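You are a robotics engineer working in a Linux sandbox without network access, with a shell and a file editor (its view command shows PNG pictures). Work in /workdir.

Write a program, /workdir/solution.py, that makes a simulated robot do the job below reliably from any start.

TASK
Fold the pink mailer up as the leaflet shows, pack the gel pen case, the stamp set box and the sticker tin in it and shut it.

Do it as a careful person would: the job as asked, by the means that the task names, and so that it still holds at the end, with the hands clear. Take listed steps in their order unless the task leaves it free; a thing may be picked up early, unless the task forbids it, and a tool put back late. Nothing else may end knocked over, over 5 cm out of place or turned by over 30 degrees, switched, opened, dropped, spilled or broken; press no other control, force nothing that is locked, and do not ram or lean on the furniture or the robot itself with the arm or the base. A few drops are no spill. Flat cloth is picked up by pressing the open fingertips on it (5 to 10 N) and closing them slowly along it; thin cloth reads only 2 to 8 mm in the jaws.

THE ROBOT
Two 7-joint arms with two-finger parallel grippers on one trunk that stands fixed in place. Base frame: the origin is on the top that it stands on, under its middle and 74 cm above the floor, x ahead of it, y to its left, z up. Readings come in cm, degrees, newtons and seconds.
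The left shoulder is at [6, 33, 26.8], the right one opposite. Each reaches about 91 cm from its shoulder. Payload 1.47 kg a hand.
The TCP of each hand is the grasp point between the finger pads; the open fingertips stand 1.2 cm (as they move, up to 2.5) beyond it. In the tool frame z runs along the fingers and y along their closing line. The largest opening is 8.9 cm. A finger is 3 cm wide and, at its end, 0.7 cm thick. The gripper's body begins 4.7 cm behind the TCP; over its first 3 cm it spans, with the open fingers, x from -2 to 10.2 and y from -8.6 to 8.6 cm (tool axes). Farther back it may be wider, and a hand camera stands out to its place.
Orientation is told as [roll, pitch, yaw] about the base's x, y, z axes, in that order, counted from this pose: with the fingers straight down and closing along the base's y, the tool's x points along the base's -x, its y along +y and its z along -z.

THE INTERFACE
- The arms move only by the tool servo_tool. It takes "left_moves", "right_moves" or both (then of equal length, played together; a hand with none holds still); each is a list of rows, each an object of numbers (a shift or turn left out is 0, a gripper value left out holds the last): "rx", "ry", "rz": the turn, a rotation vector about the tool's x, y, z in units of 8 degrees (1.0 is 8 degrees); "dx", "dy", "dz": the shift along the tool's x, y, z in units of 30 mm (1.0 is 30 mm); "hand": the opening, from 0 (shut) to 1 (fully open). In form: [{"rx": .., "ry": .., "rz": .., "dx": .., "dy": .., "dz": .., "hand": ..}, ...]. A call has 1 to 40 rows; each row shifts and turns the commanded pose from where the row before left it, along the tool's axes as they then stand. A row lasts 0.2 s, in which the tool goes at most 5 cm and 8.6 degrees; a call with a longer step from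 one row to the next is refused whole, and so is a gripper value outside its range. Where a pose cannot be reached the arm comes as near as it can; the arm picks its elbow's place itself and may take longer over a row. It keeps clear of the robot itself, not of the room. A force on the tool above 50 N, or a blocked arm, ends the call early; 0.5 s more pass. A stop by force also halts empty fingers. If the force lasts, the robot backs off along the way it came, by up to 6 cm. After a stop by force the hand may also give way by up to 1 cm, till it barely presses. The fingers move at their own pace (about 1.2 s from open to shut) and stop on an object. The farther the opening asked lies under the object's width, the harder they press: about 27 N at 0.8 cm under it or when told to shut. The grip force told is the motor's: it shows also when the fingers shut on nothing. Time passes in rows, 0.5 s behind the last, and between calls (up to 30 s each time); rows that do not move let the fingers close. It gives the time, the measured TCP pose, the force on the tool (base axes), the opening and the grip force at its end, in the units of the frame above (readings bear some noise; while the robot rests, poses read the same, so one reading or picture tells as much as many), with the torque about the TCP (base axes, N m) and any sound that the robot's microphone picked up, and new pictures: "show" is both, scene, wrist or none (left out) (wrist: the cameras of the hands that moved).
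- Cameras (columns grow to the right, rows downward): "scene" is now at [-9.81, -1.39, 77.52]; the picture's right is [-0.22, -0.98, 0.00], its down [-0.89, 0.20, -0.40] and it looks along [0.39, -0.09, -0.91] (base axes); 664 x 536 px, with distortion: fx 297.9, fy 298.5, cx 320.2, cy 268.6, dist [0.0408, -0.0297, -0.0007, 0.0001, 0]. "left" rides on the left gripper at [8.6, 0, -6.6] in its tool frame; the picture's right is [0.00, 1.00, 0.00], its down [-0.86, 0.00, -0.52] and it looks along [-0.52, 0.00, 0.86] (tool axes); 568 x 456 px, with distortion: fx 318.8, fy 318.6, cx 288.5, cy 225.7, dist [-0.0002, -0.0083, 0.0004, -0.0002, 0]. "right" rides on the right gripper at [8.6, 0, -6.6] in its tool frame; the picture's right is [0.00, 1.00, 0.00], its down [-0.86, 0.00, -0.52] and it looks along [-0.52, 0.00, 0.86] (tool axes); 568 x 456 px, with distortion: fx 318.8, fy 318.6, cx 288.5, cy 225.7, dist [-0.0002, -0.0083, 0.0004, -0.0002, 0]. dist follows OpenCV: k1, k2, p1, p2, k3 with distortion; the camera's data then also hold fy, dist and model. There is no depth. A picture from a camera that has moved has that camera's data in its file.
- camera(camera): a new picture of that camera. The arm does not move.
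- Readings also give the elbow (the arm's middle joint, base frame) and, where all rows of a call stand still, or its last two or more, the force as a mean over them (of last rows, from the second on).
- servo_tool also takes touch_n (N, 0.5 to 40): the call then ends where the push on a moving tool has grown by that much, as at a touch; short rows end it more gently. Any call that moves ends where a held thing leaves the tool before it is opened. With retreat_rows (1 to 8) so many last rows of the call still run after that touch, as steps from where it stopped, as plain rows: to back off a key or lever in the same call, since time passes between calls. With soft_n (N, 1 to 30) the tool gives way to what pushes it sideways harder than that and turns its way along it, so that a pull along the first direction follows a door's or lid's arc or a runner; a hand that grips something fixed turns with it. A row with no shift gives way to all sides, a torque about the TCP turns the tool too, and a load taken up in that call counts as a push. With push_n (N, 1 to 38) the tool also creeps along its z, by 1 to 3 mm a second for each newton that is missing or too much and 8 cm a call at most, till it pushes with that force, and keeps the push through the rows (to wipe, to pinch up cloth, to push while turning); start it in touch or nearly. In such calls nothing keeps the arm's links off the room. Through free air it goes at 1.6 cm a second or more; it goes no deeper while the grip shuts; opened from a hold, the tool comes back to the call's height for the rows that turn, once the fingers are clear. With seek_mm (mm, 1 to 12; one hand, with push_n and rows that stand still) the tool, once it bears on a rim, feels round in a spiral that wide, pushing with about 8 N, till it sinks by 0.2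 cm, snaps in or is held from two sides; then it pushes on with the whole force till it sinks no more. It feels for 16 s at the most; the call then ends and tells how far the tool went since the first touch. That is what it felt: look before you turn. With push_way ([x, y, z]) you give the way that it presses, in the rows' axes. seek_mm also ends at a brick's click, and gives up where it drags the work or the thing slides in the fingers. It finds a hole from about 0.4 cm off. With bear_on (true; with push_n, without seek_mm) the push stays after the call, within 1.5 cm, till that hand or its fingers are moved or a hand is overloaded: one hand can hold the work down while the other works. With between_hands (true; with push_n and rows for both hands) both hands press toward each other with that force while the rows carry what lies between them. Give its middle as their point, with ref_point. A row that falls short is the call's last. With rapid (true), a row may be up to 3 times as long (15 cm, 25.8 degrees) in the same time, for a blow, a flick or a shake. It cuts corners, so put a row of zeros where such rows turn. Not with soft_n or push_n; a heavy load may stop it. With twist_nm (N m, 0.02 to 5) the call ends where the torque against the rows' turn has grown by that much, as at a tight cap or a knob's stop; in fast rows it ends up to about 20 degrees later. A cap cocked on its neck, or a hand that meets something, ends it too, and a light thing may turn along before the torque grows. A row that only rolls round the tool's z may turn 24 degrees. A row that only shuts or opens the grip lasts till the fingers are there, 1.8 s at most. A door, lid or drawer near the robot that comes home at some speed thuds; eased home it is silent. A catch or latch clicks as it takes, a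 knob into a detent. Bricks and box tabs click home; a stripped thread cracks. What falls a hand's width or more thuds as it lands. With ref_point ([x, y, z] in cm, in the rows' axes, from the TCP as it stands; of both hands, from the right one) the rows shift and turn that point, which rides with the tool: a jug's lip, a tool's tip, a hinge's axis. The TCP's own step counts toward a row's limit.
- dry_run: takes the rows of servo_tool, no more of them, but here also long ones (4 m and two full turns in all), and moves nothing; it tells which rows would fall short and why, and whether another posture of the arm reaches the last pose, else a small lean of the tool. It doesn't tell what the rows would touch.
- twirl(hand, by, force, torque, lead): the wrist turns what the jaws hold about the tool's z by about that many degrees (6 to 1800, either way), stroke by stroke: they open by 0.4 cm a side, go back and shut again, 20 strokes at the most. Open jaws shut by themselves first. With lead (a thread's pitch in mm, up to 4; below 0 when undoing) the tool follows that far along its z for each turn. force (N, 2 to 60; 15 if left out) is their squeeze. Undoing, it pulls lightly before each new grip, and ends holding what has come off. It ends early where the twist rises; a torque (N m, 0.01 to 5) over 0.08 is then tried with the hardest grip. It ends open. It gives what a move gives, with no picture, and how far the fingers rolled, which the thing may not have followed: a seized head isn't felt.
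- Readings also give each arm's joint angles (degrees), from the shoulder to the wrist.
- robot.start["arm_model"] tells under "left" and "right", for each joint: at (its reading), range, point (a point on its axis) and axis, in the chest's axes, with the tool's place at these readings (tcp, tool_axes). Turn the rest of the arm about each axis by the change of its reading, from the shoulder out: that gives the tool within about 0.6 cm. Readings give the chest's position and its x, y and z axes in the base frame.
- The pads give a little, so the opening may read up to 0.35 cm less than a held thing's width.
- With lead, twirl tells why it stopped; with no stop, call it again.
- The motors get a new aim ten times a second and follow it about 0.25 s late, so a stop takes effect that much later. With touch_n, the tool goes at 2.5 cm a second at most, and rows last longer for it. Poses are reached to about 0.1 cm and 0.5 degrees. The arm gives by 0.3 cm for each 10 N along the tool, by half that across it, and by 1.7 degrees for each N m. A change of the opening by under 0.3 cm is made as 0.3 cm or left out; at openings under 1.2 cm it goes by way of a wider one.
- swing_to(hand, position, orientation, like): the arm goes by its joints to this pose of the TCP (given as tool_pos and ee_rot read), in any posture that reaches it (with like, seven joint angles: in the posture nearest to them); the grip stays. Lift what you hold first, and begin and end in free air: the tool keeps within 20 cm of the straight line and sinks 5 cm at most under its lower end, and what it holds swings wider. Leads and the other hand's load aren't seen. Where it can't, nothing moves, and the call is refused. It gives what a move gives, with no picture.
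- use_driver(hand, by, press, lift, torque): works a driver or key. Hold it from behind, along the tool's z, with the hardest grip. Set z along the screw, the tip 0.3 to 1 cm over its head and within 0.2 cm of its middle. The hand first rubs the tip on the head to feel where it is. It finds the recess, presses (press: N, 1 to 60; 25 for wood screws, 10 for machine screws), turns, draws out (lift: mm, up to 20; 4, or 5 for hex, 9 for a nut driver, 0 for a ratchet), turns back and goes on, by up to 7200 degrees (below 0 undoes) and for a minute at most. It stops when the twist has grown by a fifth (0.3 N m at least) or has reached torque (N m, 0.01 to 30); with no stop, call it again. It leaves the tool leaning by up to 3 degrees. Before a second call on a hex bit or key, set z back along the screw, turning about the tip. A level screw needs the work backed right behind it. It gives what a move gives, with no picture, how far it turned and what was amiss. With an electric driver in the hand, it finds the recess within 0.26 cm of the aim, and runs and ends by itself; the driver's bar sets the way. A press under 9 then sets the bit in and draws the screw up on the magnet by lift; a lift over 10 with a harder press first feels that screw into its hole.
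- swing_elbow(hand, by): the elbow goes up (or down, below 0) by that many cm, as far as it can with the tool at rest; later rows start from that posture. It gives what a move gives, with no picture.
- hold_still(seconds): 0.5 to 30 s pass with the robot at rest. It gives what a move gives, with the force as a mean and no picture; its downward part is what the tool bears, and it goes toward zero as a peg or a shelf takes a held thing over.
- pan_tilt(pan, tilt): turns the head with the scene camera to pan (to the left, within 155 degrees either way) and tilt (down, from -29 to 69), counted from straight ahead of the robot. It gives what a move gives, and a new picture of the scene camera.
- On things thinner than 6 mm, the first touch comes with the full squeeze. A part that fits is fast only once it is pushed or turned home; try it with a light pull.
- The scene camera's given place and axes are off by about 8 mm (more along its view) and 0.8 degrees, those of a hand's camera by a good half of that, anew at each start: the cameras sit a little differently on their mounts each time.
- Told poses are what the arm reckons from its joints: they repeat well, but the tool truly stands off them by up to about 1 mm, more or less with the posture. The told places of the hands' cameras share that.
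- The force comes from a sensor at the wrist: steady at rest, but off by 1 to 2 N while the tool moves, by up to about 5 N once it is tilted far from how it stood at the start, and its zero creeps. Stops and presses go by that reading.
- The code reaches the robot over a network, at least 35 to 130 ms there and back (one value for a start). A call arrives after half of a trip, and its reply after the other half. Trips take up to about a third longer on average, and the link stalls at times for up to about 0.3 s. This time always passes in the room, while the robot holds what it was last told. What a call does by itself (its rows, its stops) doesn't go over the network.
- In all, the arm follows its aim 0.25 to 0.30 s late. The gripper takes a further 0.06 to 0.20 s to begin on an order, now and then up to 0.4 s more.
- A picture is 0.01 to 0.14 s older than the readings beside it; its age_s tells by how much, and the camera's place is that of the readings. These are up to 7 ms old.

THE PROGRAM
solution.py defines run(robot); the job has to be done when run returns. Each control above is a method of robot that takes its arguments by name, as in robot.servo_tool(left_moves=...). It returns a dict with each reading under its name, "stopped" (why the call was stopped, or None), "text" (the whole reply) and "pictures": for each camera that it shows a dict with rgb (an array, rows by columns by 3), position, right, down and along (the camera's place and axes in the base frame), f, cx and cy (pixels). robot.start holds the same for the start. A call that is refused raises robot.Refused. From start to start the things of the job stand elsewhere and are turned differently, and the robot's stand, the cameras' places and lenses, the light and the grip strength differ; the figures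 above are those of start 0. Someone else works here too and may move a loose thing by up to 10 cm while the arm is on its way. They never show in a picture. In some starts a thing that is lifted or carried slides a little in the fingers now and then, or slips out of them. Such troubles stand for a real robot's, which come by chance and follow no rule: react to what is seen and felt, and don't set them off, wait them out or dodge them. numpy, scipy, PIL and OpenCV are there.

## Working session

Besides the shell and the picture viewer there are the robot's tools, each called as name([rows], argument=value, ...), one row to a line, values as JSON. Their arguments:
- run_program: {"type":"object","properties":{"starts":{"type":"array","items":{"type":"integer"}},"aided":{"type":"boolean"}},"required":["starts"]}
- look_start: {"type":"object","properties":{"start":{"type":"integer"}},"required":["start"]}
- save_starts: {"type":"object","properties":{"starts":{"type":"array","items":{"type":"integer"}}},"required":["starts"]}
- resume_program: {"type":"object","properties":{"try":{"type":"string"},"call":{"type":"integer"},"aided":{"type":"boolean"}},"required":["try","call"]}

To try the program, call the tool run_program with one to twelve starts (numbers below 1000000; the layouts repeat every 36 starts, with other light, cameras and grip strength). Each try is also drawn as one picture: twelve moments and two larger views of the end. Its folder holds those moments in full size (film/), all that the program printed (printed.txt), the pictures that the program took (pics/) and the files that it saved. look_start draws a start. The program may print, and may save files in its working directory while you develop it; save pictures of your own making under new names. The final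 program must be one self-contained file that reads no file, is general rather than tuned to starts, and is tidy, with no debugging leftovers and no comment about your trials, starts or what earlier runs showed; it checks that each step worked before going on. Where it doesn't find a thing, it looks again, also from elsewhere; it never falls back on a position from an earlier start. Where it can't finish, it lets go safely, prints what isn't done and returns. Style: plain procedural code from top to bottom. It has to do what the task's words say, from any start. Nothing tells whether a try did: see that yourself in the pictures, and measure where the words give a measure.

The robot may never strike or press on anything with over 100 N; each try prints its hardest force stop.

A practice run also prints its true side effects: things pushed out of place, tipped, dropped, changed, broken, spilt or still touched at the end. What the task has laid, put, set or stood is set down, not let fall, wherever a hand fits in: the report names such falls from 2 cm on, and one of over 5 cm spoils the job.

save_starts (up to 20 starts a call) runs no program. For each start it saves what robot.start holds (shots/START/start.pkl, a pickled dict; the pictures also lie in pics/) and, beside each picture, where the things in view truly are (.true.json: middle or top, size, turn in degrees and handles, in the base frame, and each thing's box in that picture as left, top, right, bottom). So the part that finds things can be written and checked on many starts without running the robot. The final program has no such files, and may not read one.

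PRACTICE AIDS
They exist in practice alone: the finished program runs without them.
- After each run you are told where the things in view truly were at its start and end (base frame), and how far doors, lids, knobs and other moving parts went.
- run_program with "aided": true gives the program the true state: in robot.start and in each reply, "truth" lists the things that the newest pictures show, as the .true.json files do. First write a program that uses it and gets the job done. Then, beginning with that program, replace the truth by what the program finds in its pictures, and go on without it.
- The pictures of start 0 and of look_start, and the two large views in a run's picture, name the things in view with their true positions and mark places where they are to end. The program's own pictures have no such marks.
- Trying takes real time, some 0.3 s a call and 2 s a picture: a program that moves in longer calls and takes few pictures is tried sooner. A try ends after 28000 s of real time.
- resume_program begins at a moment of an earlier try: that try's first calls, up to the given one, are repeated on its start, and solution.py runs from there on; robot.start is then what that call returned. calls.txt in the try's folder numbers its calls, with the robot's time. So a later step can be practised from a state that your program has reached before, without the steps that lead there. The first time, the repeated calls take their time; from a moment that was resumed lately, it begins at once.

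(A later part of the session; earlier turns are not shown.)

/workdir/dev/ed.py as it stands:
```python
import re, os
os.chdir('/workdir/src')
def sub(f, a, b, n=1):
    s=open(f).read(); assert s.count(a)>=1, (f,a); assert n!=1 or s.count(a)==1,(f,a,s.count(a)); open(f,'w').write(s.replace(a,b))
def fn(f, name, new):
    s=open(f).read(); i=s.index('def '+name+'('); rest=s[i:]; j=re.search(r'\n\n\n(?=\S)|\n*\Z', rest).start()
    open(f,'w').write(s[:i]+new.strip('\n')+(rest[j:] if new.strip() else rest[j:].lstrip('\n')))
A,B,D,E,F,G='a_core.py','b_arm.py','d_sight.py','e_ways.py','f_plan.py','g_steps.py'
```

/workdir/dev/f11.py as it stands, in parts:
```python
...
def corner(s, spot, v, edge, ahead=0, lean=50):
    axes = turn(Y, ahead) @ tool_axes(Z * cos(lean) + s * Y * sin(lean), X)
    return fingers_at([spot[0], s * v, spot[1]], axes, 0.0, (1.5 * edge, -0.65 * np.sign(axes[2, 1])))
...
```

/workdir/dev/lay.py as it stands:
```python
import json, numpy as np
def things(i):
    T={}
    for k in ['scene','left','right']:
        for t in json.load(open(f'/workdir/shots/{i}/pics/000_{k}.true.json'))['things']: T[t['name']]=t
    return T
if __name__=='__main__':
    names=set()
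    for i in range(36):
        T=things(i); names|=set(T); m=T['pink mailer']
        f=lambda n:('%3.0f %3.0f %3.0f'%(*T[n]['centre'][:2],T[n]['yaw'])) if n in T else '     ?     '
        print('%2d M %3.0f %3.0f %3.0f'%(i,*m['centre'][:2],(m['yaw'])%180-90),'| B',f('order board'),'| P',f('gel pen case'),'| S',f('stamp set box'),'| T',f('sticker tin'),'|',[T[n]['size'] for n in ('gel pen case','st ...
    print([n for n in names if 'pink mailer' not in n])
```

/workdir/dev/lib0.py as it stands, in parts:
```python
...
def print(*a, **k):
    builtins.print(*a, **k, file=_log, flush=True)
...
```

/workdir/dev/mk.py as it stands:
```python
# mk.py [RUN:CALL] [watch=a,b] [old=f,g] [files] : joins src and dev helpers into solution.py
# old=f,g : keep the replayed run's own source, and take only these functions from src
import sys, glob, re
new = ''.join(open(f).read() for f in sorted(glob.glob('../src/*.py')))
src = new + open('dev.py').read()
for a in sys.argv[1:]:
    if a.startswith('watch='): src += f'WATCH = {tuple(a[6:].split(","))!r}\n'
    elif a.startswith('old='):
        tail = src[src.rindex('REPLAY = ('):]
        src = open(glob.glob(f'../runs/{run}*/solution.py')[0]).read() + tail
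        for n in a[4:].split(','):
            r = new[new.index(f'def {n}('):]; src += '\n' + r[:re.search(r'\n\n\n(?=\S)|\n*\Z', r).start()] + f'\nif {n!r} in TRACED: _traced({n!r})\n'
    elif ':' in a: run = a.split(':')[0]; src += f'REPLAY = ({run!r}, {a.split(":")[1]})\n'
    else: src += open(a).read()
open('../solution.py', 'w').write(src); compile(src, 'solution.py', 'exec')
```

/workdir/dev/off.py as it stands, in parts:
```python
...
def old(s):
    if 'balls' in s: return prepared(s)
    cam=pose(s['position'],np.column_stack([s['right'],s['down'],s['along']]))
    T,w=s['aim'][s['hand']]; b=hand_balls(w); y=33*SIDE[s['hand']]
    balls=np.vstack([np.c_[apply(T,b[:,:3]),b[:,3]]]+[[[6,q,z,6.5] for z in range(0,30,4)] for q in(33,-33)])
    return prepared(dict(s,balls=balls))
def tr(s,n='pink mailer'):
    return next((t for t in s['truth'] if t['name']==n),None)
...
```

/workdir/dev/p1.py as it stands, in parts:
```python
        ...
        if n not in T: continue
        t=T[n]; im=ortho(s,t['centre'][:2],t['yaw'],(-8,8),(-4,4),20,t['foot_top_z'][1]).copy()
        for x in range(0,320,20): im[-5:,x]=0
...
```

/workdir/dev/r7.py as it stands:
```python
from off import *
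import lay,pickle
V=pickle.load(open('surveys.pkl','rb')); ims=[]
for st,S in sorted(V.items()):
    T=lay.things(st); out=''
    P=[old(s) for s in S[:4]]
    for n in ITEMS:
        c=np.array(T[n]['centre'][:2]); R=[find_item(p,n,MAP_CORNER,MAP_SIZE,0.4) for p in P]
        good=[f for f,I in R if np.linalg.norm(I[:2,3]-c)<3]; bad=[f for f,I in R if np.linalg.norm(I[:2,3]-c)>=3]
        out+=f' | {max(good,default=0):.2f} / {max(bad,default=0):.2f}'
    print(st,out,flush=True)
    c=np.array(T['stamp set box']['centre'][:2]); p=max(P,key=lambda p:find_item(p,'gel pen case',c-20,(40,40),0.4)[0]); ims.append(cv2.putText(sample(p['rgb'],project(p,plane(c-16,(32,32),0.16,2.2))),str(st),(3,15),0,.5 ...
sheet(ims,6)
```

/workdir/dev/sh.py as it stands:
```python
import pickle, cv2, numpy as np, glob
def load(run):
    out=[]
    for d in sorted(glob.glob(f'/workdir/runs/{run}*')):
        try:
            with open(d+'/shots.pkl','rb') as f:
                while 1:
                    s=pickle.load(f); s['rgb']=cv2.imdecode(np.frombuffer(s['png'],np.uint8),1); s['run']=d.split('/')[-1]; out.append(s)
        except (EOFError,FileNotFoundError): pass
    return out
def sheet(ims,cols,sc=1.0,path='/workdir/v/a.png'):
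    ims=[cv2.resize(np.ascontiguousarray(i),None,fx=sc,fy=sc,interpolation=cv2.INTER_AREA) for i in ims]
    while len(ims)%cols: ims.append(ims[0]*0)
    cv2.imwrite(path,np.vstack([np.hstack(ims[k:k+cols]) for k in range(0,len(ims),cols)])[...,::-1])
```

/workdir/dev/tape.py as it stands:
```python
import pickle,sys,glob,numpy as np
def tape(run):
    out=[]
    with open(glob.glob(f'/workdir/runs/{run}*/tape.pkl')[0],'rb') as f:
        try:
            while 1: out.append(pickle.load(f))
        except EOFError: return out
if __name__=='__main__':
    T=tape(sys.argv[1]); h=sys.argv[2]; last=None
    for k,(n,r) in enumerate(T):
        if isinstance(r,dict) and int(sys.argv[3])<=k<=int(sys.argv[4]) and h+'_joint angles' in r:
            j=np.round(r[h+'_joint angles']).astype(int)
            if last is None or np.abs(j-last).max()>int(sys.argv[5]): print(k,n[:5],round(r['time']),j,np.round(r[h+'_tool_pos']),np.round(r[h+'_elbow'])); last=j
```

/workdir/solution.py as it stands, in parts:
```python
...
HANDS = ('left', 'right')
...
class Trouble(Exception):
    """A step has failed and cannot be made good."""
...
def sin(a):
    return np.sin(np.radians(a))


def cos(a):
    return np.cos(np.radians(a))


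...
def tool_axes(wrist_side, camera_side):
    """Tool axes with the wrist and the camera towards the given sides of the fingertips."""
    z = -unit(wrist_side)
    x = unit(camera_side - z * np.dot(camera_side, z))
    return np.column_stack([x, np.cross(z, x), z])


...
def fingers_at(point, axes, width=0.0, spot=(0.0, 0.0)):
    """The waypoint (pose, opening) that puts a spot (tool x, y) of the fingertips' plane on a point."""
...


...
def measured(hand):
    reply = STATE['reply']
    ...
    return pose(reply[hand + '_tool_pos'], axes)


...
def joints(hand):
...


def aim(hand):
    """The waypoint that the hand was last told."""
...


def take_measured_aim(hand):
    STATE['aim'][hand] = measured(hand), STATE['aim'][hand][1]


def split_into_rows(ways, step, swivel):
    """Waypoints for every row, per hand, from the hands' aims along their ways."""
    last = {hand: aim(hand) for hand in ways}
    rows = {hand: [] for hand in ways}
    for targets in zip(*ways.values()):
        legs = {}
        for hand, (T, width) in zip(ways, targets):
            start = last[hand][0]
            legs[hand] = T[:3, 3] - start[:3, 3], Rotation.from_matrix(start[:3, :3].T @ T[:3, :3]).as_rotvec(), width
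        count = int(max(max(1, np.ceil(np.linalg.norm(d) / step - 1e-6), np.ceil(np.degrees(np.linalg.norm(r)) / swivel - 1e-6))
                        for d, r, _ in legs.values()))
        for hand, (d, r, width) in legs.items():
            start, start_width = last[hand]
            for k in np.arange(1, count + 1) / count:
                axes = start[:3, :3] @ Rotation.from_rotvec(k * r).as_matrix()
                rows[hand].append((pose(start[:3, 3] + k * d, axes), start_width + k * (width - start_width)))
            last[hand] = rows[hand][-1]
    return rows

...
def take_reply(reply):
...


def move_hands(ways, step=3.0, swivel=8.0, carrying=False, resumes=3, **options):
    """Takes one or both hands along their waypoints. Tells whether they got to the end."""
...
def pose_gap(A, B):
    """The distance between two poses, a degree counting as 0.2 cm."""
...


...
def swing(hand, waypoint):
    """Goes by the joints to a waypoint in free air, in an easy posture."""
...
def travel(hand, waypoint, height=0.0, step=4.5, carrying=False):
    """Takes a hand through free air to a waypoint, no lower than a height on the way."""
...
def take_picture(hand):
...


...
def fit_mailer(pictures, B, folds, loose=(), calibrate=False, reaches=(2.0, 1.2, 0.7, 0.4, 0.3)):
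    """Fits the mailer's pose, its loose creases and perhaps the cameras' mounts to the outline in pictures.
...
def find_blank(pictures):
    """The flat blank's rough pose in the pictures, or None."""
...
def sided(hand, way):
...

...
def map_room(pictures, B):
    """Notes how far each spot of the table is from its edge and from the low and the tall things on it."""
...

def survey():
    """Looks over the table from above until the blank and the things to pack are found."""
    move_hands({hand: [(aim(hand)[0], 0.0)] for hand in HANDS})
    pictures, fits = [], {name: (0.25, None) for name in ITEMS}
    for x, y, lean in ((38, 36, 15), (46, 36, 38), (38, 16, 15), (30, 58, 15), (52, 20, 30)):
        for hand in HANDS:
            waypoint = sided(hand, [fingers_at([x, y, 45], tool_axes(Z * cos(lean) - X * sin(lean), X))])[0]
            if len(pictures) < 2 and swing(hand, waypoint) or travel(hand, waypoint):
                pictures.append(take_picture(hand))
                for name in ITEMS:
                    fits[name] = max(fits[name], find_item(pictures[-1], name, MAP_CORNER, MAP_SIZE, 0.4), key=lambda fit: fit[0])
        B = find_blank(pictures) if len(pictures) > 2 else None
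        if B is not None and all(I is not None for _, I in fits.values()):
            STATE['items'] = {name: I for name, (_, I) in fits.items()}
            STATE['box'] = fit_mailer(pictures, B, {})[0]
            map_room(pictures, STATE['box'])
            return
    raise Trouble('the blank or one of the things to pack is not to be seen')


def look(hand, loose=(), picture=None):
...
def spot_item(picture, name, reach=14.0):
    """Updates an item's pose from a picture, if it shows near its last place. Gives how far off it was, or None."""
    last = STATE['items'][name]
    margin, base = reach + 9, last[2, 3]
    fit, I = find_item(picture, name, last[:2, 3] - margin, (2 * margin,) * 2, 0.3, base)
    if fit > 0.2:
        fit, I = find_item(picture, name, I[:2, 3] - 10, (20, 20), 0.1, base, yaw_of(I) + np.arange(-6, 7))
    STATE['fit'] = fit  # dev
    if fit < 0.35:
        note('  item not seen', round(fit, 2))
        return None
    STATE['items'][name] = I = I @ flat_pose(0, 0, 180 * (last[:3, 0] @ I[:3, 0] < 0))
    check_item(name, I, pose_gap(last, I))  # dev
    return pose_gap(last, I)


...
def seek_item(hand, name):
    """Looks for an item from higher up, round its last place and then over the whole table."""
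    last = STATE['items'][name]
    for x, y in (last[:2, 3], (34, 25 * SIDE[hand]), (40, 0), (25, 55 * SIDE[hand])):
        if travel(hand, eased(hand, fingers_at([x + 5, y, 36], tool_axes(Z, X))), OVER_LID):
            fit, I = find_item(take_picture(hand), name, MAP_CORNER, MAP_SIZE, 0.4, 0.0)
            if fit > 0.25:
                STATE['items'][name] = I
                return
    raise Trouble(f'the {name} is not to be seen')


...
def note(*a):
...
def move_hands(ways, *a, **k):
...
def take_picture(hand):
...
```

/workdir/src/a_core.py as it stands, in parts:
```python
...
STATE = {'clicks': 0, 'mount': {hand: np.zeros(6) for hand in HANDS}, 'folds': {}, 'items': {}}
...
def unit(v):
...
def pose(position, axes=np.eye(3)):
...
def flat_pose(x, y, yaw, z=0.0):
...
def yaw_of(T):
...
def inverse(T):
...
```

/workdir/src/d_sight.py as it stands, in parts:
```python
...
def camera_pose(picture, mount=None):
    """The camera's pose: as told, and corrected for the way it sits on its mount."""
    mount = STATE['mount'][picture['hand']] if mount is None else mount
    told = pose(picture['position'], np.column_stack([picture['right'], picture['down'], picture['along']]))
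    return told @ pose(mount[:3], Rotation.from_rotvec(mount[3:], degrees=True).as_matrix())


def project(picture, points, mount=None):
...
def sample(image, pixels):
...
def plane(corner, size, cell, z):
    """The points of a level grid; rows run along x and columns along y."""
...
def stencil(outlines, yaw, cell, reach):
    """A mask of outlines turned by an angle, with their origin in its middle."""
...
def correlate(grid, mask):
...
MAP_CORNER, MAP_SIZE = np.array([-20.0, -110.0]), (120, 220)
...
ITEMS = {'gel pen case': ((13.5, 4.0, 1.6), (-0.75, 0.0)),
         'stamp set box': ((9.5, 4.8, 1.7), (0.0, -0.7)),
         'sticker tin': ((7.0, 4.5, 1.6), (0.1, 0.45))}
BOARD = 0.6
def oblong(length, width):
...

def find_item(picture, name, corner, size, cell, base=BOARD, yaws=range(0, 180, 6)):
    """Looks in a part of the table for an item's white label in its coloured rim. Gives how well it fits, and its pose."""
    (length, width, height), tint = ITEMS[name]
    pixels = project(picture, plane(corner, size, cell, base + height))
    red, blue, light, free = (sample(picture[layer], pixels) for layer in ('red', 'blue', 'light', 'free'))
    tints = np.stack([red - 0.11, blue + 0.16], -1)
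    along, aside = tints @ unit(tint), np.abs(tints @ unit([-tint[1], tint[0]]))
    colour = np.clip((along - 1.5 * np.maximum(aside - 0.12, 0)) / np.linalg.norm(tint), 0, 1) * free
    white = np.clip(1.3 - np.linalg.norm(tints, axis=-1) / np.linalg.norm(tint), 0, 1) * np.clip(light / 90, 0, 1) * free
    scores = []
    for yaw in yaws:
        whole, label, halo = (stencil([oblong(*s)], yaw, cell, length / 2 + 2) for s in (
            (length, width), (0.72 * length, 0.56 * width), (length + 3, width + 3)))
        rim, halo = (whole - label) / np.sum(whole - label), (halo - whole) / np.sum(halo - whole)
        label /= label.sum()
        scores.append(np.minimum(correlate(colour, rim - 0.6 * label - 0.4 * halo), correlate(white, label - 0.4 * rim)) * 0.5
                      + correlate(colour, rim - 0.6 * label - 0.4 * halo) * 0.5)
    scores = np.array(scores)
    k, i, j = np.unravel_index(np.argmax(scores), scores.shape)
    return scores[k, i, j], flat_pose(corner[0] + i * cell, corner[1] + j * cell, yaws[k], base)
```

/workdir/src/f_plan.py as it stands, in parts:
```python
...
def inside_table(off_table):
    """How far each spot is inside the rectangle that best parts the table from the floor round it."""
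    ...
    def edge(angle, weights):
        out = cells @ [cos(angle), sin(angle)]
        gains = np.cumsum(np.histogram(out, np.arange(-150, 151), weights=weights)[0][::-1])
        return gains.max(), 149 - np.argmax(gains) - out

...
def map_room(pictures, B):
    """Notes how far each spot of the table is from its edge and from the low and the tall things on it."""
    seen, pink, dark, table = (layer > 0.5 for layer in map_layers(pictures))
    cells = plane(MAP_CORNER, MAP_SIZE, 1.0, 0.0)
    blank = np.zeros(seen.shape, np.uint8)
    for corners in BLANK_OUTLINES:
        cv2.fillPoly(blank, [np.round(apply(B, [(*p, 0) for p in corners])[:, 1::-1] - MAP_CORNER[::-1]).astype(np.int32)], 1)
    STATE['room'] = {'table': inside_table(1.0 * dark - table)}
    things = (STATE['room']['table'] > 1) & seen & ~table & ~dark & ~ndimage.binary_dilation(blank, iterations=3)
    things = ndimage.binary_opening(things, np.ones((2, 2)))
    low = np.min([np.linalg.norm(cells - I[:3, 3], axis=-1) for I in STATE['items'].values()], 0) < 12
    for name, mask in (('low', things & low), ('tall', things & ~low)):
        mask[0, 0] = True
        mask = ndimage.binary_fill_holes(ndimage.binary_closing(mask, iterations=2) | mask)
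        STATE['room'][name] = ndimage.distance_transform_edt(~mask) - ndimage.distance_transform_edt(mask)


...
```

View /workdir/v/a.png

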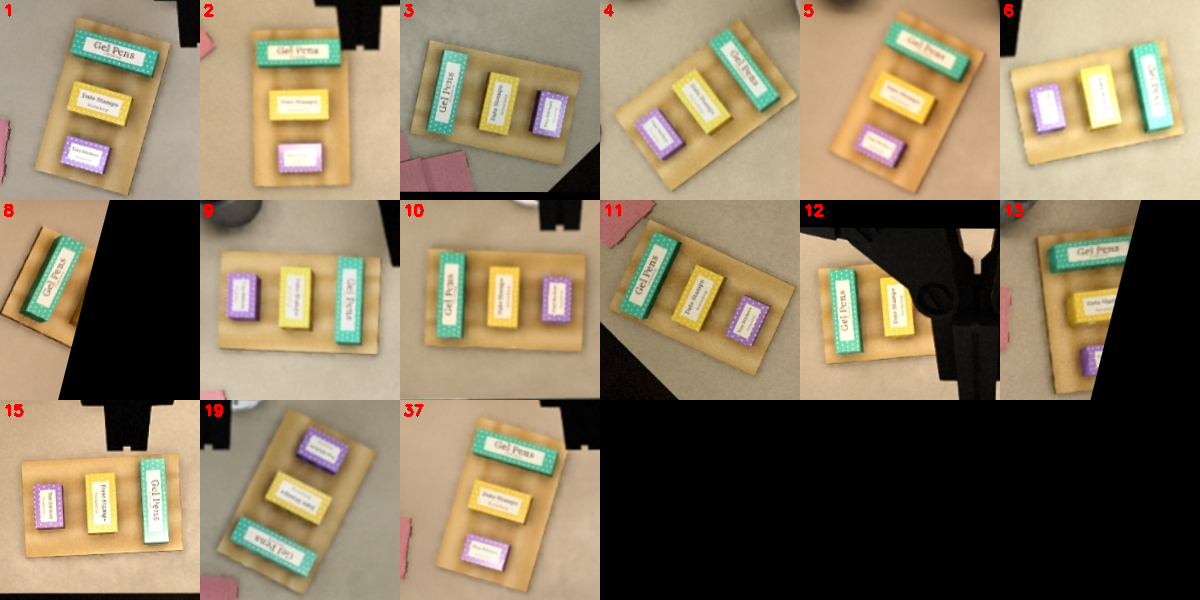

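```bash
cd /workdir/dev; cat > /tmp/p.py <<'E'
exec(open('/workdir/dev/ed.py').read())
sub(F,'return gains.max(), 149 - np.argmax(gains) - out','return gains.max(), 148.5 - np.argmax(gains) - out')
sub(F,'inside_table(1.0 * dark - table)','inside_table(dark - 0.4 * table)')
fn(D,'find_item','''def find_item(picture, name, corner, size, cell, base=BOARD, yaws=range(0, 180, 6)):
    """Looks in a part of the table for an item's coloured rim round its white label. Gives how well it fits, and its pose."""
    (length, width, height), tint = ITEMS[name]
    pixels = project(picture, plane(corner, size, cell, base + height))
    red, blue, light, free = (sample(picture[layer], pixels) for layer in ('red', 'blue', 'light', 'free'))
    tints = np.stack([red - 0.11, blue + 0.16], -1)
    along, aside = tints @ unit(tint), np.abs(tints @ unit([-tint[1], tint[0]]))
    colour = np.clip((along - 1.5 * np.maximum(aside - 0.12, 0)) / np.linalg.norm(tint), 0, 1) * np.clip(light / 40, 0, 1) * free
    scores = []
    for yaw in yaws:
        whole, label, halo = (stencil([oblong(*s)], yaw, cell, length / 2 + 2) for s in (
            (length, width), (0.72 * length, 0.56 * width), (length + 3, width + 3)))
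        rim = (whole - label) / np.sum(whole - label)
        rest = 0.6 * label / label.sum() + 0.4 * (halo - whole) / np.sum(halo - whole)
        on_rim, off_rim = correlate(colour, rim), correlate(colour, rest)
        spread = np.sqrt(np.maximum(2 * correlate(colour ** 2, rim + rest) - (on_rim + off_rim) ** 2, 0))
        scores.append((on_rim - off_rim) / (spread + 0.12))
    scores = np.array(scores)
    k, i, j = np.unravel_index(np.argmax(scores), scores.shape)
    return scores[k, i, j], flat_pose(corner[0] + i * cell, corner[1] + j * cell, yaws[k], base)
''')
E
cp ../src/d_sight.py /tmp/d_old.py; python3 /tmp/p.py; python3 r7.py; cat > r8.py <<'E'
from off import *
import off
src=open('/tmp/d_old.py').read(); i=src.index('def find_item'); exec(src[i:].replace('def find_item','def find_old'),vars(off)); find_old=off.find_old
for run in sys.argv[1:]:
  for s in load(run):
    if not s['tag'].startswith(('pick','put')): continue
    STATE['mount']=s['mount']; p=old(s); out=f"{s['run']} {s['call']} {s['tag'][:4]}"
    for n in ITEMS:
        t=tr(s,n)
        if not t: continue
        I=flat_pose(*t['centre'][:2],t['yaw']); base=t['foot_top_z'][0]
        if np.linalg.norm(I[:2,3]-s['position'][:2]+ 8*s['down'][:2]*-1)>9: continue
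        for f in (find_old,find_item):
            fit,J=f(p,n,I[:2,3]-23,(46,46),0.3,base); fit,J=f(p,n,J[:2,3]-10,(20,20),0.1,base,yaw_of(J)+np.arange(-6,7)); d=inverse(I)@J
            out+=f" {n[:3] if f is find_old else ''} {fit:.2f}({d[0,3]:.1f} {d[1,3]:.1f} {(yaw_of(d)+90)%180-90:.0f})"
    print(out,flush=True)
E
python3 r8.py 072_start10 072_start12 069_start8
```

```text
1  | 0.58 / 0.21 | 0.67 / 0.23 | 0.54 / 0.25
2  | 0.54 / 0.23 | 0.65 / 0.28 | 0.39 / 0.27
3  | 0.50 / 0.17 | 0.66 / 0.31 | 0.51 / 0.33
4  | 0.53 / 0.24 | 0.63 / 0.28 | 0.58 / 0.00
5  | 0.49 / 0.27 | 0.71 / 0.00 | 0.58 / 0.00
6  | 0.61 / 0.19 | 0.40 / 0.26 | 0.55 / 0.33
8  | 0.58 / 0.00 | 0.70 / 0.33 | 0.48 / 0.24
9  | 0.56 / 0.25 | 0.59 / 0.26 | 0.57 / 0.27
10  | 0.55 / 0.22 | 0.66 / 0.32 | 0.52 / 0.20
11  | 0.67 / 0.00 | 0.68 / 0.00 | 0.57 / 0.20
12  | 0.52 / 0.27 | 0.66 / 0.28 | 0.43 / 0.23
13  | 0.53 / 0.22 | 0.34 / 0.32 | 0.48 / 0.28
15  | 0.34 / 0.08 | 0.59 / 0.24 | 0.43 / 0.28
19  | 0.59 / 0.26 | 0.55 / 0.25 | 0.59 / 0.26
37  | 0.49 / 0.21 | 0.64 / 0.23 | 0.37 / 0.22
072_start10 149 pick gel 0.75(0.8 -0.1 0)  0.78(0.8 -0.1 0) sta 0.60(0.6 -0.2 -1)  0.65(0.6 -0.3 -1)
072_start10 151 pick gel 0.79(1.0 -0.0 0)  0.79(1.0 -0.0 0) sta 0.59(0.7 -0.5 -2)  0.57(0.7 -0.5 -2)
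072_start10 163 put< gel 0.82(0.6 -0.1 0)  0.81(0.6 -0.1 0)
072_start10 165 pick gel 0.76(0.6 -0.1 0)  0.78(0.6 -0.1 0)
072_start10 167 pick gel 0.79(0.9 -0.1 0)  0.75(0.8 -0.2 0)
072_start10 179 put< gel 0.82(0.6 -0.1 0)  0.82(0.6 -0.1 0)
072_start10 181 pick sta 0.64(0.7 -0.1 -1)  0.68(0.7 -0.1 1) sti 0.79(0.6 -0.3 -1)  0.79(0.6 -0.3 -1)
072_start10 183 pick sta 0.63(0.8 -0.1 -1)  0.65(0.8 -0.1 1) sti 0.68(0.7 -0.4 -1)  0.67(0.7 -0.4 -1)
072_start10 195 put< gel 0.26(0.7 -0.1 -1)  0.34(0.7 -0.1 -1) sta 0.86(0.6 -0.1 1)  0.83(0.6 -0.1 1)
072_start10 198 pick sti 0.77(-0.0 0.1 -1)  0.77(-0.0 0.1 -1)
072_start10 200 pick sti 0.68(-0.1 -0.2 0)  0.65(-0.1 -0.2 0)
072_start10 204 pick sti 0.77(-0.1 0.1 0)  0.77(-0.1 0.1 1)
072_start10 207 pick sti 0.83(0.6 0.0 -1)  0.82(0.6 0.0 -1)
072_start10 209 pick sti 0.83(0.8 0.0 -1)  0.80(0.8 0.0 -1)
072_start10 221 put< gel 0.29(0.7 -0.1 -1)  0.37(0.7 -0.1 -1) sta 0.39(0.6 0.2 3)  0.44(0.6 0.2 3) sti 0.82(0.6 -0.1 -1)  0.83(0.6 -0.1 -1)
072_start12 149 pick gel 0.73(0.0 0.0 0)  0.74(0.0 0.0 0)
072_start12 155 pick gel 0.74(-0.1 0.0 0)  0.74(-0.1 0.0 0) sta 0.61(-0.2 0.0 0)  0.69(-0.2 0.0 1)
072_start12 157 pick gel 0.75(-0.1 0.0 0)  0.72(-0.1 0.0 0) sta 0.56(-0.3 0.1 -1)  0.57(-0.3 0.1 -1)
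072_start12 169 put< gel 0.81(-0.1 0.2 0)  0.79(-0.1 0.2 0)
072_start12 171 pick sta 0.69(-0.0 -0.1 0)  0.73(-0.0 -0.1 1)
072_start12 173 pick sta 0.67(-0.2 -0.1 0)  0.71(-0.2 -0.1 0) sti 0.65(-0.3 0.1 -1)  0.64(-0.3 0.1 -1)
072_start12 185 put< gel 0.30(-0.0 0.2 2)  0.37(-0.0 0.2 1) sta 0.87(-0.2 0.2 0)  0.83(-0.2 0.2 0)
072_start12 188 pick sti 0.79(-0.3 0.0 -1)  0.76(-0.3 0.0 -1)
072_start12 190 pick sti 0.76(-0.4 -0.1 -1)  0.72(-0.4 -0.1 -1)
072_start12 202 put< gel 0.26(-0.0 0.1 1)  0.36(-0.0 0.1 1) sta 0.27(0.1 0.4 -3)  0.35(0.1 0.4 -3) sti 0.78(-0.1 -0.1 0)  0.79(-0.1 -0.1 0)
069_start8 147 pick gel 0.70(-0.0 0.0 0)  0.71(-0.0 0.0 0) sta 0.49(0.1 0.0 0)  0.57(0.1 0.0 0)
069_start8 149 pick gel 0.71(-0.0 0.0 0)  0.68(-0.0 0.0 0) sta 0.54(0.2 0.2 3)  0.56(0.2 0.2 3)
069_start8 161 put< gel 0.70(0.1 0.0 1)  0.72(0.1 0.0 1)
069_start8 163 pick sta 0.74(0.2 0.1 0)  0.77(0.2 0.1 0) sti 0.56(0.1 0.0 -1)  0.65(0.1 0.0 -1)
069_start8 165 pick sta 0.69(0.2 -0.0 0)  0.73(0.2 -0.0 0) sti 0.61(0.0 0.1 -1)  0.61(0.0 0.1 0)
069_start8 177 put< gel 0.20(0.0 -0.2 3)  0.32(0.0 -0.2 3) sta 0.81(0.2 0.0 -1)  0.80(0.2 0.0 -1)
069_start8 179 pick sti 0.73(0.1 -0.0 -1)  0.71(0.1 -0.0 -1)
069_start8 181 pick sti 0.69(0.1 -0.0 -1)  0.67(0.1 -0.0 -1)
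069_start8 193 put< gel 0.18(0.0 -0.2 3)  0.31(0.0 -0.2 3) sta 0.19(0.2 -0.1 1)  0.32(0.2 -0.1 1) sti 0.72(0.2 -0.1 0)  0.72(0.2 -0.1 0)
```

```bash
cd /workdir/dev; cat > r9.py <<'E'
from off import *
import lay,pickle
V=pickle.load(open('surveys.pkl','rb'))
def find2(picture,name,corner,size,cell,base=BOARD,yaws=range(0,180,6)):
    (length, width, height), tint = ITEMS[name]
    pixels = project(picture, plane(corner, size, cell, base + height))
    red, blue, light, free = (sample(picture[layer], pixels) for layer in ('red', 'blue', 'light', 'free'))
    along, aside = np.moveaxis(np.stack([red - 0.11, blue + 0.16], -1) @ np.array([unit(tint), unit([-tint[1], tint[0]])]).T, -1, 0) * free * np.clip(light / 40, 0, 1)
    scores = []
    for yaw in yaws:
        whole, label, halo = (stencil([oblong(*s)], yaw, cell, length / 2 + 2) for s in ((length, width), (0.72 * length, 0.56 * width), (length + 3, width + 3)))
        rim, label, halo = (m / m.sum() for m in (whole - label, label, halo - whole))
        on_rim, on_label = correlate(along, rim), correlate(along, label)
        contrast = np.minimum(on_rim - on_label, 2 * (on_rim - correlate(along, halo)) + K[2]) - K[0] * np.abs(correlate(aside, rim - label))
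        spread = np.sqrt(np.maximum(2 * correlate(along ** 2 + aside ** 2, rim + label) - (on_rim + on_label) ** 2 - correlate(aside, rim + label) ** 2, 0))
        scores.append(contrast / (spread + K[1]))
    scores = np.array(scores)
    k, i, j = np.unravel_index(np.argmax(scores), scores.shape)
    return scores[k, i, j], flat_pose(corner[0] + i * cell, corner[1] + j * cell, yaws[k], base)
K=[float(a) for a in sys.argv[1:]]
for st,S in sorted(V.items()):
    T=lay.things(st); out=''
    P=[old(s) for s in S[:4]]
    for n in ITEMS:
        c=np.array(T[n]['centre'][:2]); R=[find2(p,n,MAP_CORNER,MAP_SIZE,0.4) for p in P]
        good=[f for f,I in R if np.linalg.norm(I[:2,3]-c)<3]; bad=[(f,tuple(I[:2,3].round().astype(int).tolist())) for f,I in R if np.linalg.norm(I[:2,3]-c)>=3]
        b=max(bad,default=(0,0)); out+=f' | {max(good,default=0):.2f} / {b[0]:.2f} {b[1]}'
    print(st,out,flush=True)
E
python3 r9.py 0.5 0.05 0.05
```

```text
1  | 0.48 / 0.29 (17, 80) | 0.69 / 0.28 (31, 14) | 0.00 / 0.33 (42, 17)
2  | 0.39 / 0.32 (45, -37) | 0.56 / 0.33 (29, 22) | 0.00 / 0.35 (44, 26)
3  | 0.00 / 0.47 (29, -70) | 0.66 / 0.38 (2, 2) | 0.32 / 0.37 (48, -12)
4  | 0.36 / 0.31 (30, 78) | 0.59 / 0.00 0 | 0.00 / 0.35 (32, 1)
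5  | 0.34 / 0.32 (40, 82) | 0.68 / 0.00 0 | 0.00 / 0.43 (33, 6)
6  | 0.43 / 0.28 (12, -1) | 0.37 / 0.29 (86, -66) | 0.00 / 0.33 (18, 44)
8  | 0.45 / 0.31 (16, 80) | 0.70 / 0.24 (35, 7) | 0.00 / 0.34 (33, 30)
9  | 0.37 / 0.34 (19, 15) | 0.62 / 0.00 0 | 0.00 / 0.37 (24, 2)
10  | 0.40 / 0.30 (79, -20) | 0.68 / 0.34 (98, 14) | 0.00 / 0.36 (28, 40)
11  | 0.60 / 0.45 (-15, 26) | 0.70 / 0.00 0 | 0.00 / 0.35 (50, 22)
12  | 0.38 / 0.33 (23, 88) | 0.67 / 0.33 (100, 15) | 0.35 / 0.35 (95, 84)
13  | 0.30 / 0.32 (26, 83) | 0.42 / 0.39 (28, 15) | 0.00 / 0.34 (32, 17)
15  | 0.00 / 0.27 (18, 41) | 0.59 / 0.34 (31, 23) | 0.00 / 0.32 (37, 24)
19  | 0.45 / 0.36 (46, 44) | 0.50 / 0.32 (22, -16) | 0.42 / 0.25 (3, 91)
37  | 0.31 / 0.32 (-12, -11) | 0.65 / 0.28 (4, -3) | 0.00 / 0.30 (26, 52)
```

```bash
cd /workdir/dev; cat > /tmp/p.py <<'E'
exec(open('/workdir/dev/ed.py').read())
fn(G,'survey','''def survey():
    """Looks over the table from above until the blank and the things to pack are found."""
    move_hands({hand: [(aim(hand)[0], 0.0)] for hand in HANDS})
    pictures, fits = [], {name: (0.0, None) for name in ITEMS}
    for x, y, z, lean, enough in ((38, 36, 45, 15, 2.0), (46, 36, 45, 38, 0.42), (36, 20, 32, 15, 0.42), (30, 58, 45, 15, 0.38), (52, 20, 45, 30, 0.3)):
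        for hand in HANDS:
            waypoint = sided(hand, [fingers_at([x, y, z], tool_axes(Z * cos(lean) - X * sin(lean), X))])[0]
            if len(pictures) < 2 and swing(hand, waypoint) or travel(hand, waypoint):
                pictures.append(take_picture(hand))
                for name in ITEMS:
                    fits[name] = max(fits[name], find_item(pictures[-1], name, MAP_CORNER, MAP_SIZE, 0.4), key=lambda fit: fit[0])
        note('survey', [round(float(fit), 2) for fit, _ in fits.values()])
        B = find_blank(pictures) if all(fit > enough for fit, _ in fits.values()) else None
        if B is not None:
            STATE['items'] = {name: I for name, (_, I) in fits.items()}
            STATE['box'] = fit_mailer(pictures, B, {})[0]
            map_room(pictures[:4], STATE['box'])
            return
    raise Trouble('the blank or one of the things to pack is not to be seen')
''')
sub(G,"    if fit > 0.2:\n","    if fit > 0.3:\n")
sub(G,"    if fit < 0.35:\n","    if fit < 0.45:\n")
sub(G,"            if fit > 0.25:\n","            if fit > 0.36:\n")
# elbow recovery
sub(A,'''            take_measured_aim(hand)
        if short:
            return False
    return True
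''','''            take_measured_aim(hand)
        if short:
            if not resumes or not lift_elbow(short[0]):
                return False
            at = first + np.argmin([pose_gap(T, measured(short[0])) for T, _ in rows[short[0]][first:first + 40]])
            return move_hands({hand: rows[hand][at:] for hand in rows}, step, swivel, carrying, 0, **options)
    return True


def lift_elbow(hand):
    """Brings an elbow that has sunk to the side up again. Tells whether it has risen."""
    height = STATE['reply'][hand + '_elbow'][2]
    if abs(joints(hand)[2]) < 45:
        return False
    try:
        take_reply(STATE['robot'].swing_elbow(hand=hand, by=40.0))
    except STATE['robot'].Refused as why:
        note('elbow refused', why)
        return False
    note('elbow', hand, round(height), STATE['reply'][hand + '_elbow'], joints(hand), STATE['reply']['stopped'])
    return STATE['reply'][hand + '_elbow'][2] > height + 2
''')
E
python3 /tmp/p.py; python3 mk.py 072_start15:103 old=move_hands,lift_elbow,map_room,inside_table; tail -c 600 ../solution.py
```

```text
]

    def edge(angle, weights):
        out = cells @ [cos(angle), sin(angle)]
        gains = np.cumsum(np.histogram(out, np.arange(-150, 151), weights=weights)[0][::-1])
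        return gains.max(), 148.5 - np.argmax(gains) - out

    longest = max(range(360), key=lambda angle: edge(angle, off_table)[0])
    inside = np.full(off_table.shape, 100.0)
    for angle in longest + np.arange(0, 360, 90):
        gain, gap = edge(angle, off_table * (inside > 0))
        if gain > 100:
            inside = np.minimum(inside, gap)
    return inside
if 'inside_table' in TRACED: _traced('inside_table')
```

```bash
cd /workdir/dev; cat > x5.py <<'E'
def roll_side(hand): raise Trouble('enough')
E
python3 mk.py 072_start15:103 old=move_hands,lift_elbow x5.py
```

```text
(no output)
```

resume_program(try="072_start15", call=103, aided=true)

```text
start 15: the program ran to its end; ended at 261 s after 7 calls; force stops 0; side effects: none; picture: runs/074_start15/film.png
truly, at the start (base frame, cm): pink mailer middle [23.7, -18.7, 0.2], turned 76.0 degrees; gel pen case middle [29.1, 40.9, 1.4], turned 3.0 degrees; pink mailer inside top [23.3, -18.6, 0.3], turned 76.0 degrees; stamp set box middle [29.5, 32.4, 1.5], turned 3.0 degrees; sticker tin middle [30.0, 23.9, 1.4], turned 3.0 degrees; pink mailer right front ear middle [35.2, -9.4, 0.2], turned to -0.0 degrees (shut 90.0, open 0.0); pink mailer front wall middle [32.5, -20.9, 0.2], turned to 0.0 degrees (shut 90.0, open 0.0); pink mailer right wall top middle [27.7, -2.5, 0.2], turned to 0.0 degrees (shut 90.0, open 0.0); pink mailer right outer wall middle [26.8, -6.1, 0.2], turned to -0.0 degrees (shut 90.0, open 0.0); pink mailer right inner wall middle [28.5, 1.0, 0.2], turned to 0.0 degrees (shut 90.0, open 0.0); order board middle [29.5, 32.4, 0.3], turned 3.0 degrees; pink mailer right back ear middle [17.8, -5.1, 0.2], turned to 0.0 degrees (shut 90.0, open 0.0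); pink mailer left front ear middle [29.5, -32.3, 0.2], turned to -0.0 degrees (shut 90.0, open 0.0); pink mailer back wall middle [14.8, -16.5, 0.2], turned to -0.0 degrees (shut 90.0, open 0.0); pink mailer left outer wall middle [20.6, -31.3, 0.2], turned to -0.0 degrees (shut 90.0, open 0.0)
truly, at the end (base frame, cm): pink mailer middle [35.6, -10.1, 0.2], turned 83.0 degrees; gel pen case middle [29.1, 40.9, 1.4], turned 3.0 degrees; pink mailer inside top [35.2, -10.1, 0.3], turned 83.0 degrees; stamp set box middle [29.5, 32.4, 1.5], turned 3.0 degrees; sticker tin middle [30.0, 23.9, 1.4], turned 3.0 degrees; pink mailer left back ear middle [27.5, -21.0, 3.3], turned to 0.0 degrees (shut 90.0, open 0.0); pink mailer left lid wing middle [23.5, -19.5, 11.2], turned to 0.2 degrees (shut 90.0, open 0.0); pink mailer left wall top middle [33.4, -26.6, 0.2], turned to 0.0 degrees (shut 90.0, open 0.0); pink mailer left outer wall middle [33.9, -22.9, 0.2], turned to 0.4 degrees (shut 90.0, open 0.0); pink mailer left inner wall middle [32.9, -30.2, 0.2], turned to 0.0 degrees (shut 90.0, open 0.0); pink mailer back wall middle [29.0, -9.2, 3.4], turned to 75.3 degrees (shut 90.0, open 0.0); pink mailer right lid wing middle [26.4, 2.1, 11.2], turned to 1.3 degrees (shut 90.0, open 0.0); pink mailer lid middle [25.0, -8.7, 11.2], turned to -20.7 degrees (shut 90.0, open 0.0); pink mailer tuck flap middle [20.0, -8.1, 18.2], turned to -0.0 degrees (shut 90.0, open 0.0); pink mailer right front ear middle [42.4, -1.7, 4.3], turned to 90.4 degrees (shut 90.0, open 0.0); pink mailer right back ear middle [32.7, -0.4, 3.9], turned to 90.3 degrees (shut 90.0, open 0.0)
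truly, parts that move: pink mailer right front ear turns from 90 (shut) to 0 (open) degrees: -0 at the start, -0 to 164 on the way, 90.4 at the end; pink mailer front wall turns from 90 (shut) to 0 (open) degrees: 0 at the start, -42.2 to 90 on the way, 85.7 at the end; pink mailer right wall top turns from 90 (shut) to 0 (open) degrees: 0 at the start, 0 to 0 on the way, -0 at the end; pink mailer right outer wall turns from 90 (shut) to 0 (open) degrees: -0 at the start, -0.8 to 0.7 on the way, 0.1 at the end; pink mailer right inner wall turns from 90 (shut) to 0 (open) degrees: 0 at the start, 0 to 0 on the way, -0 at the end; pink mailer right back ear turns from 90 (shut) to 0 (open) degrees: 0 at the start, 0 to 160 on the way, 90.3 at the end; pink mailer left front ear turns from 90 (shut) to 0 (open) degrees: -0 at the start, -0 to 157.7 on the way, 94 at the end; pink mailer back wall turns from 90 (shut) to 0 (open) degrees: -0 at the start, -0 to 136.8 on the way, 75.3 at the end
Not done: folding the mailer, packing it, shutting it; the right hand could not go its way.
```

```bash
cd /workdir/dev; cat ../runs/074*/log.txt | cut -c1-330
```

```text
--- live 103 212.1 216.5
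[255s c105] short: right 11.1 [ 80.1  51.1 -92.4 174.3  87.6 103.3 -85.4] ["right hand out of reach, approached as far as the arm can: row 12 (row 12: the arm would meet the robot's body; short by 1.1 cm and 0.0 degrees)", "right joints allow a turn about the tool's z of: [130.0, 0.0]"]
[256s c106] elbow right 45 [15.11, -11.61, 45.4] [ 80.   51.1 -92.4 174.3  87.5 103.3 -85.5] None
[256s c106] TROUBLE the right hand could not go its way
[260s c109] short: right 20.4 [ 80.5  51.2 -92.6 174.4  87.6 103.3 -85.2] ["right hand out of reach, approached as far as the arm can: row 1 (row 1: the arm would meet the robot's body; short by 2.9 cm and 0.0 degrees)", "right joints allow a turn about the tool's z of: [130.0, 0.0]"]
[261s c110] elbow right 45 [14.9, -11.49, 45.41] [ 80.5  51.2 -92.6 174.4  87.6 103.3 -85.2] None
```

```bash
cd /workdir/dev; python3 - <<'E'
from tape import tape
T=tape('074')
for k in (105,106): print(T[k][0],[l for l in T[k][1]['text'].splitlines() if not l.startswith(('left_', 'right_', 'chest', 'head', 'time', 'truth'))])
import pickle,numpy as np
s=pickle.load(open('/workdir/shots/0/start.pkl','rb')); m=s['arm_model']['right']
for k,v in m.items(): print(k,v)
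E
```

```text
servo_tool ["right hand out of reach, approached as far as the arm can: row 12 (row 12: the arm would meet the robot's body; short by 1.1 cm and 0.0 degrees)", "right joints allow a turn about the tool's z of: [130.0, 0.0]"]
swing_elbow ['right hand out of reach, approached as far as the arm can: row 1']
at [83.06, -34.81, -74.51, 118.07, -34.63, 75.37, -158.36]
range [[-175.0, 175.0], [-116.0, 118.0], [-175.0, 175.0], [-3.0, 181.0], [-175.0, 175.0], [-95.0, 178.0], [-175.0, 175.0]]
point [[6.0, -33.0, 0.0], [6.0, -33.0, 0.0], [3.98, -49.6, 24.06], [9.14, -49.07, 24.86], [43.08, -40.38, 22.41], [43.08, -40.38, 22.41], [50.15, -37.58, 12.71]]
axis [[0.0, 0.0, 1.0], [-0.9927, 0.1208, 0.0], [-0.069, -0.5666, 0.8211], [-0.1696, 0.8177, 0.5501], [0.8999, 0.356, -0.2519], [-0.3679, 0.9299, 0.0], [0.0007, 0.0003, -1.0]]
slides [False, False, False, False, False, False, False]
tcp [50.16, -37.58, -2.27]
tool_axes [[-1.0, 0.0009, -0.0007], [0.0009, 1.0, 0.0003], [0.0007, 0.0003, -1.0]]
```

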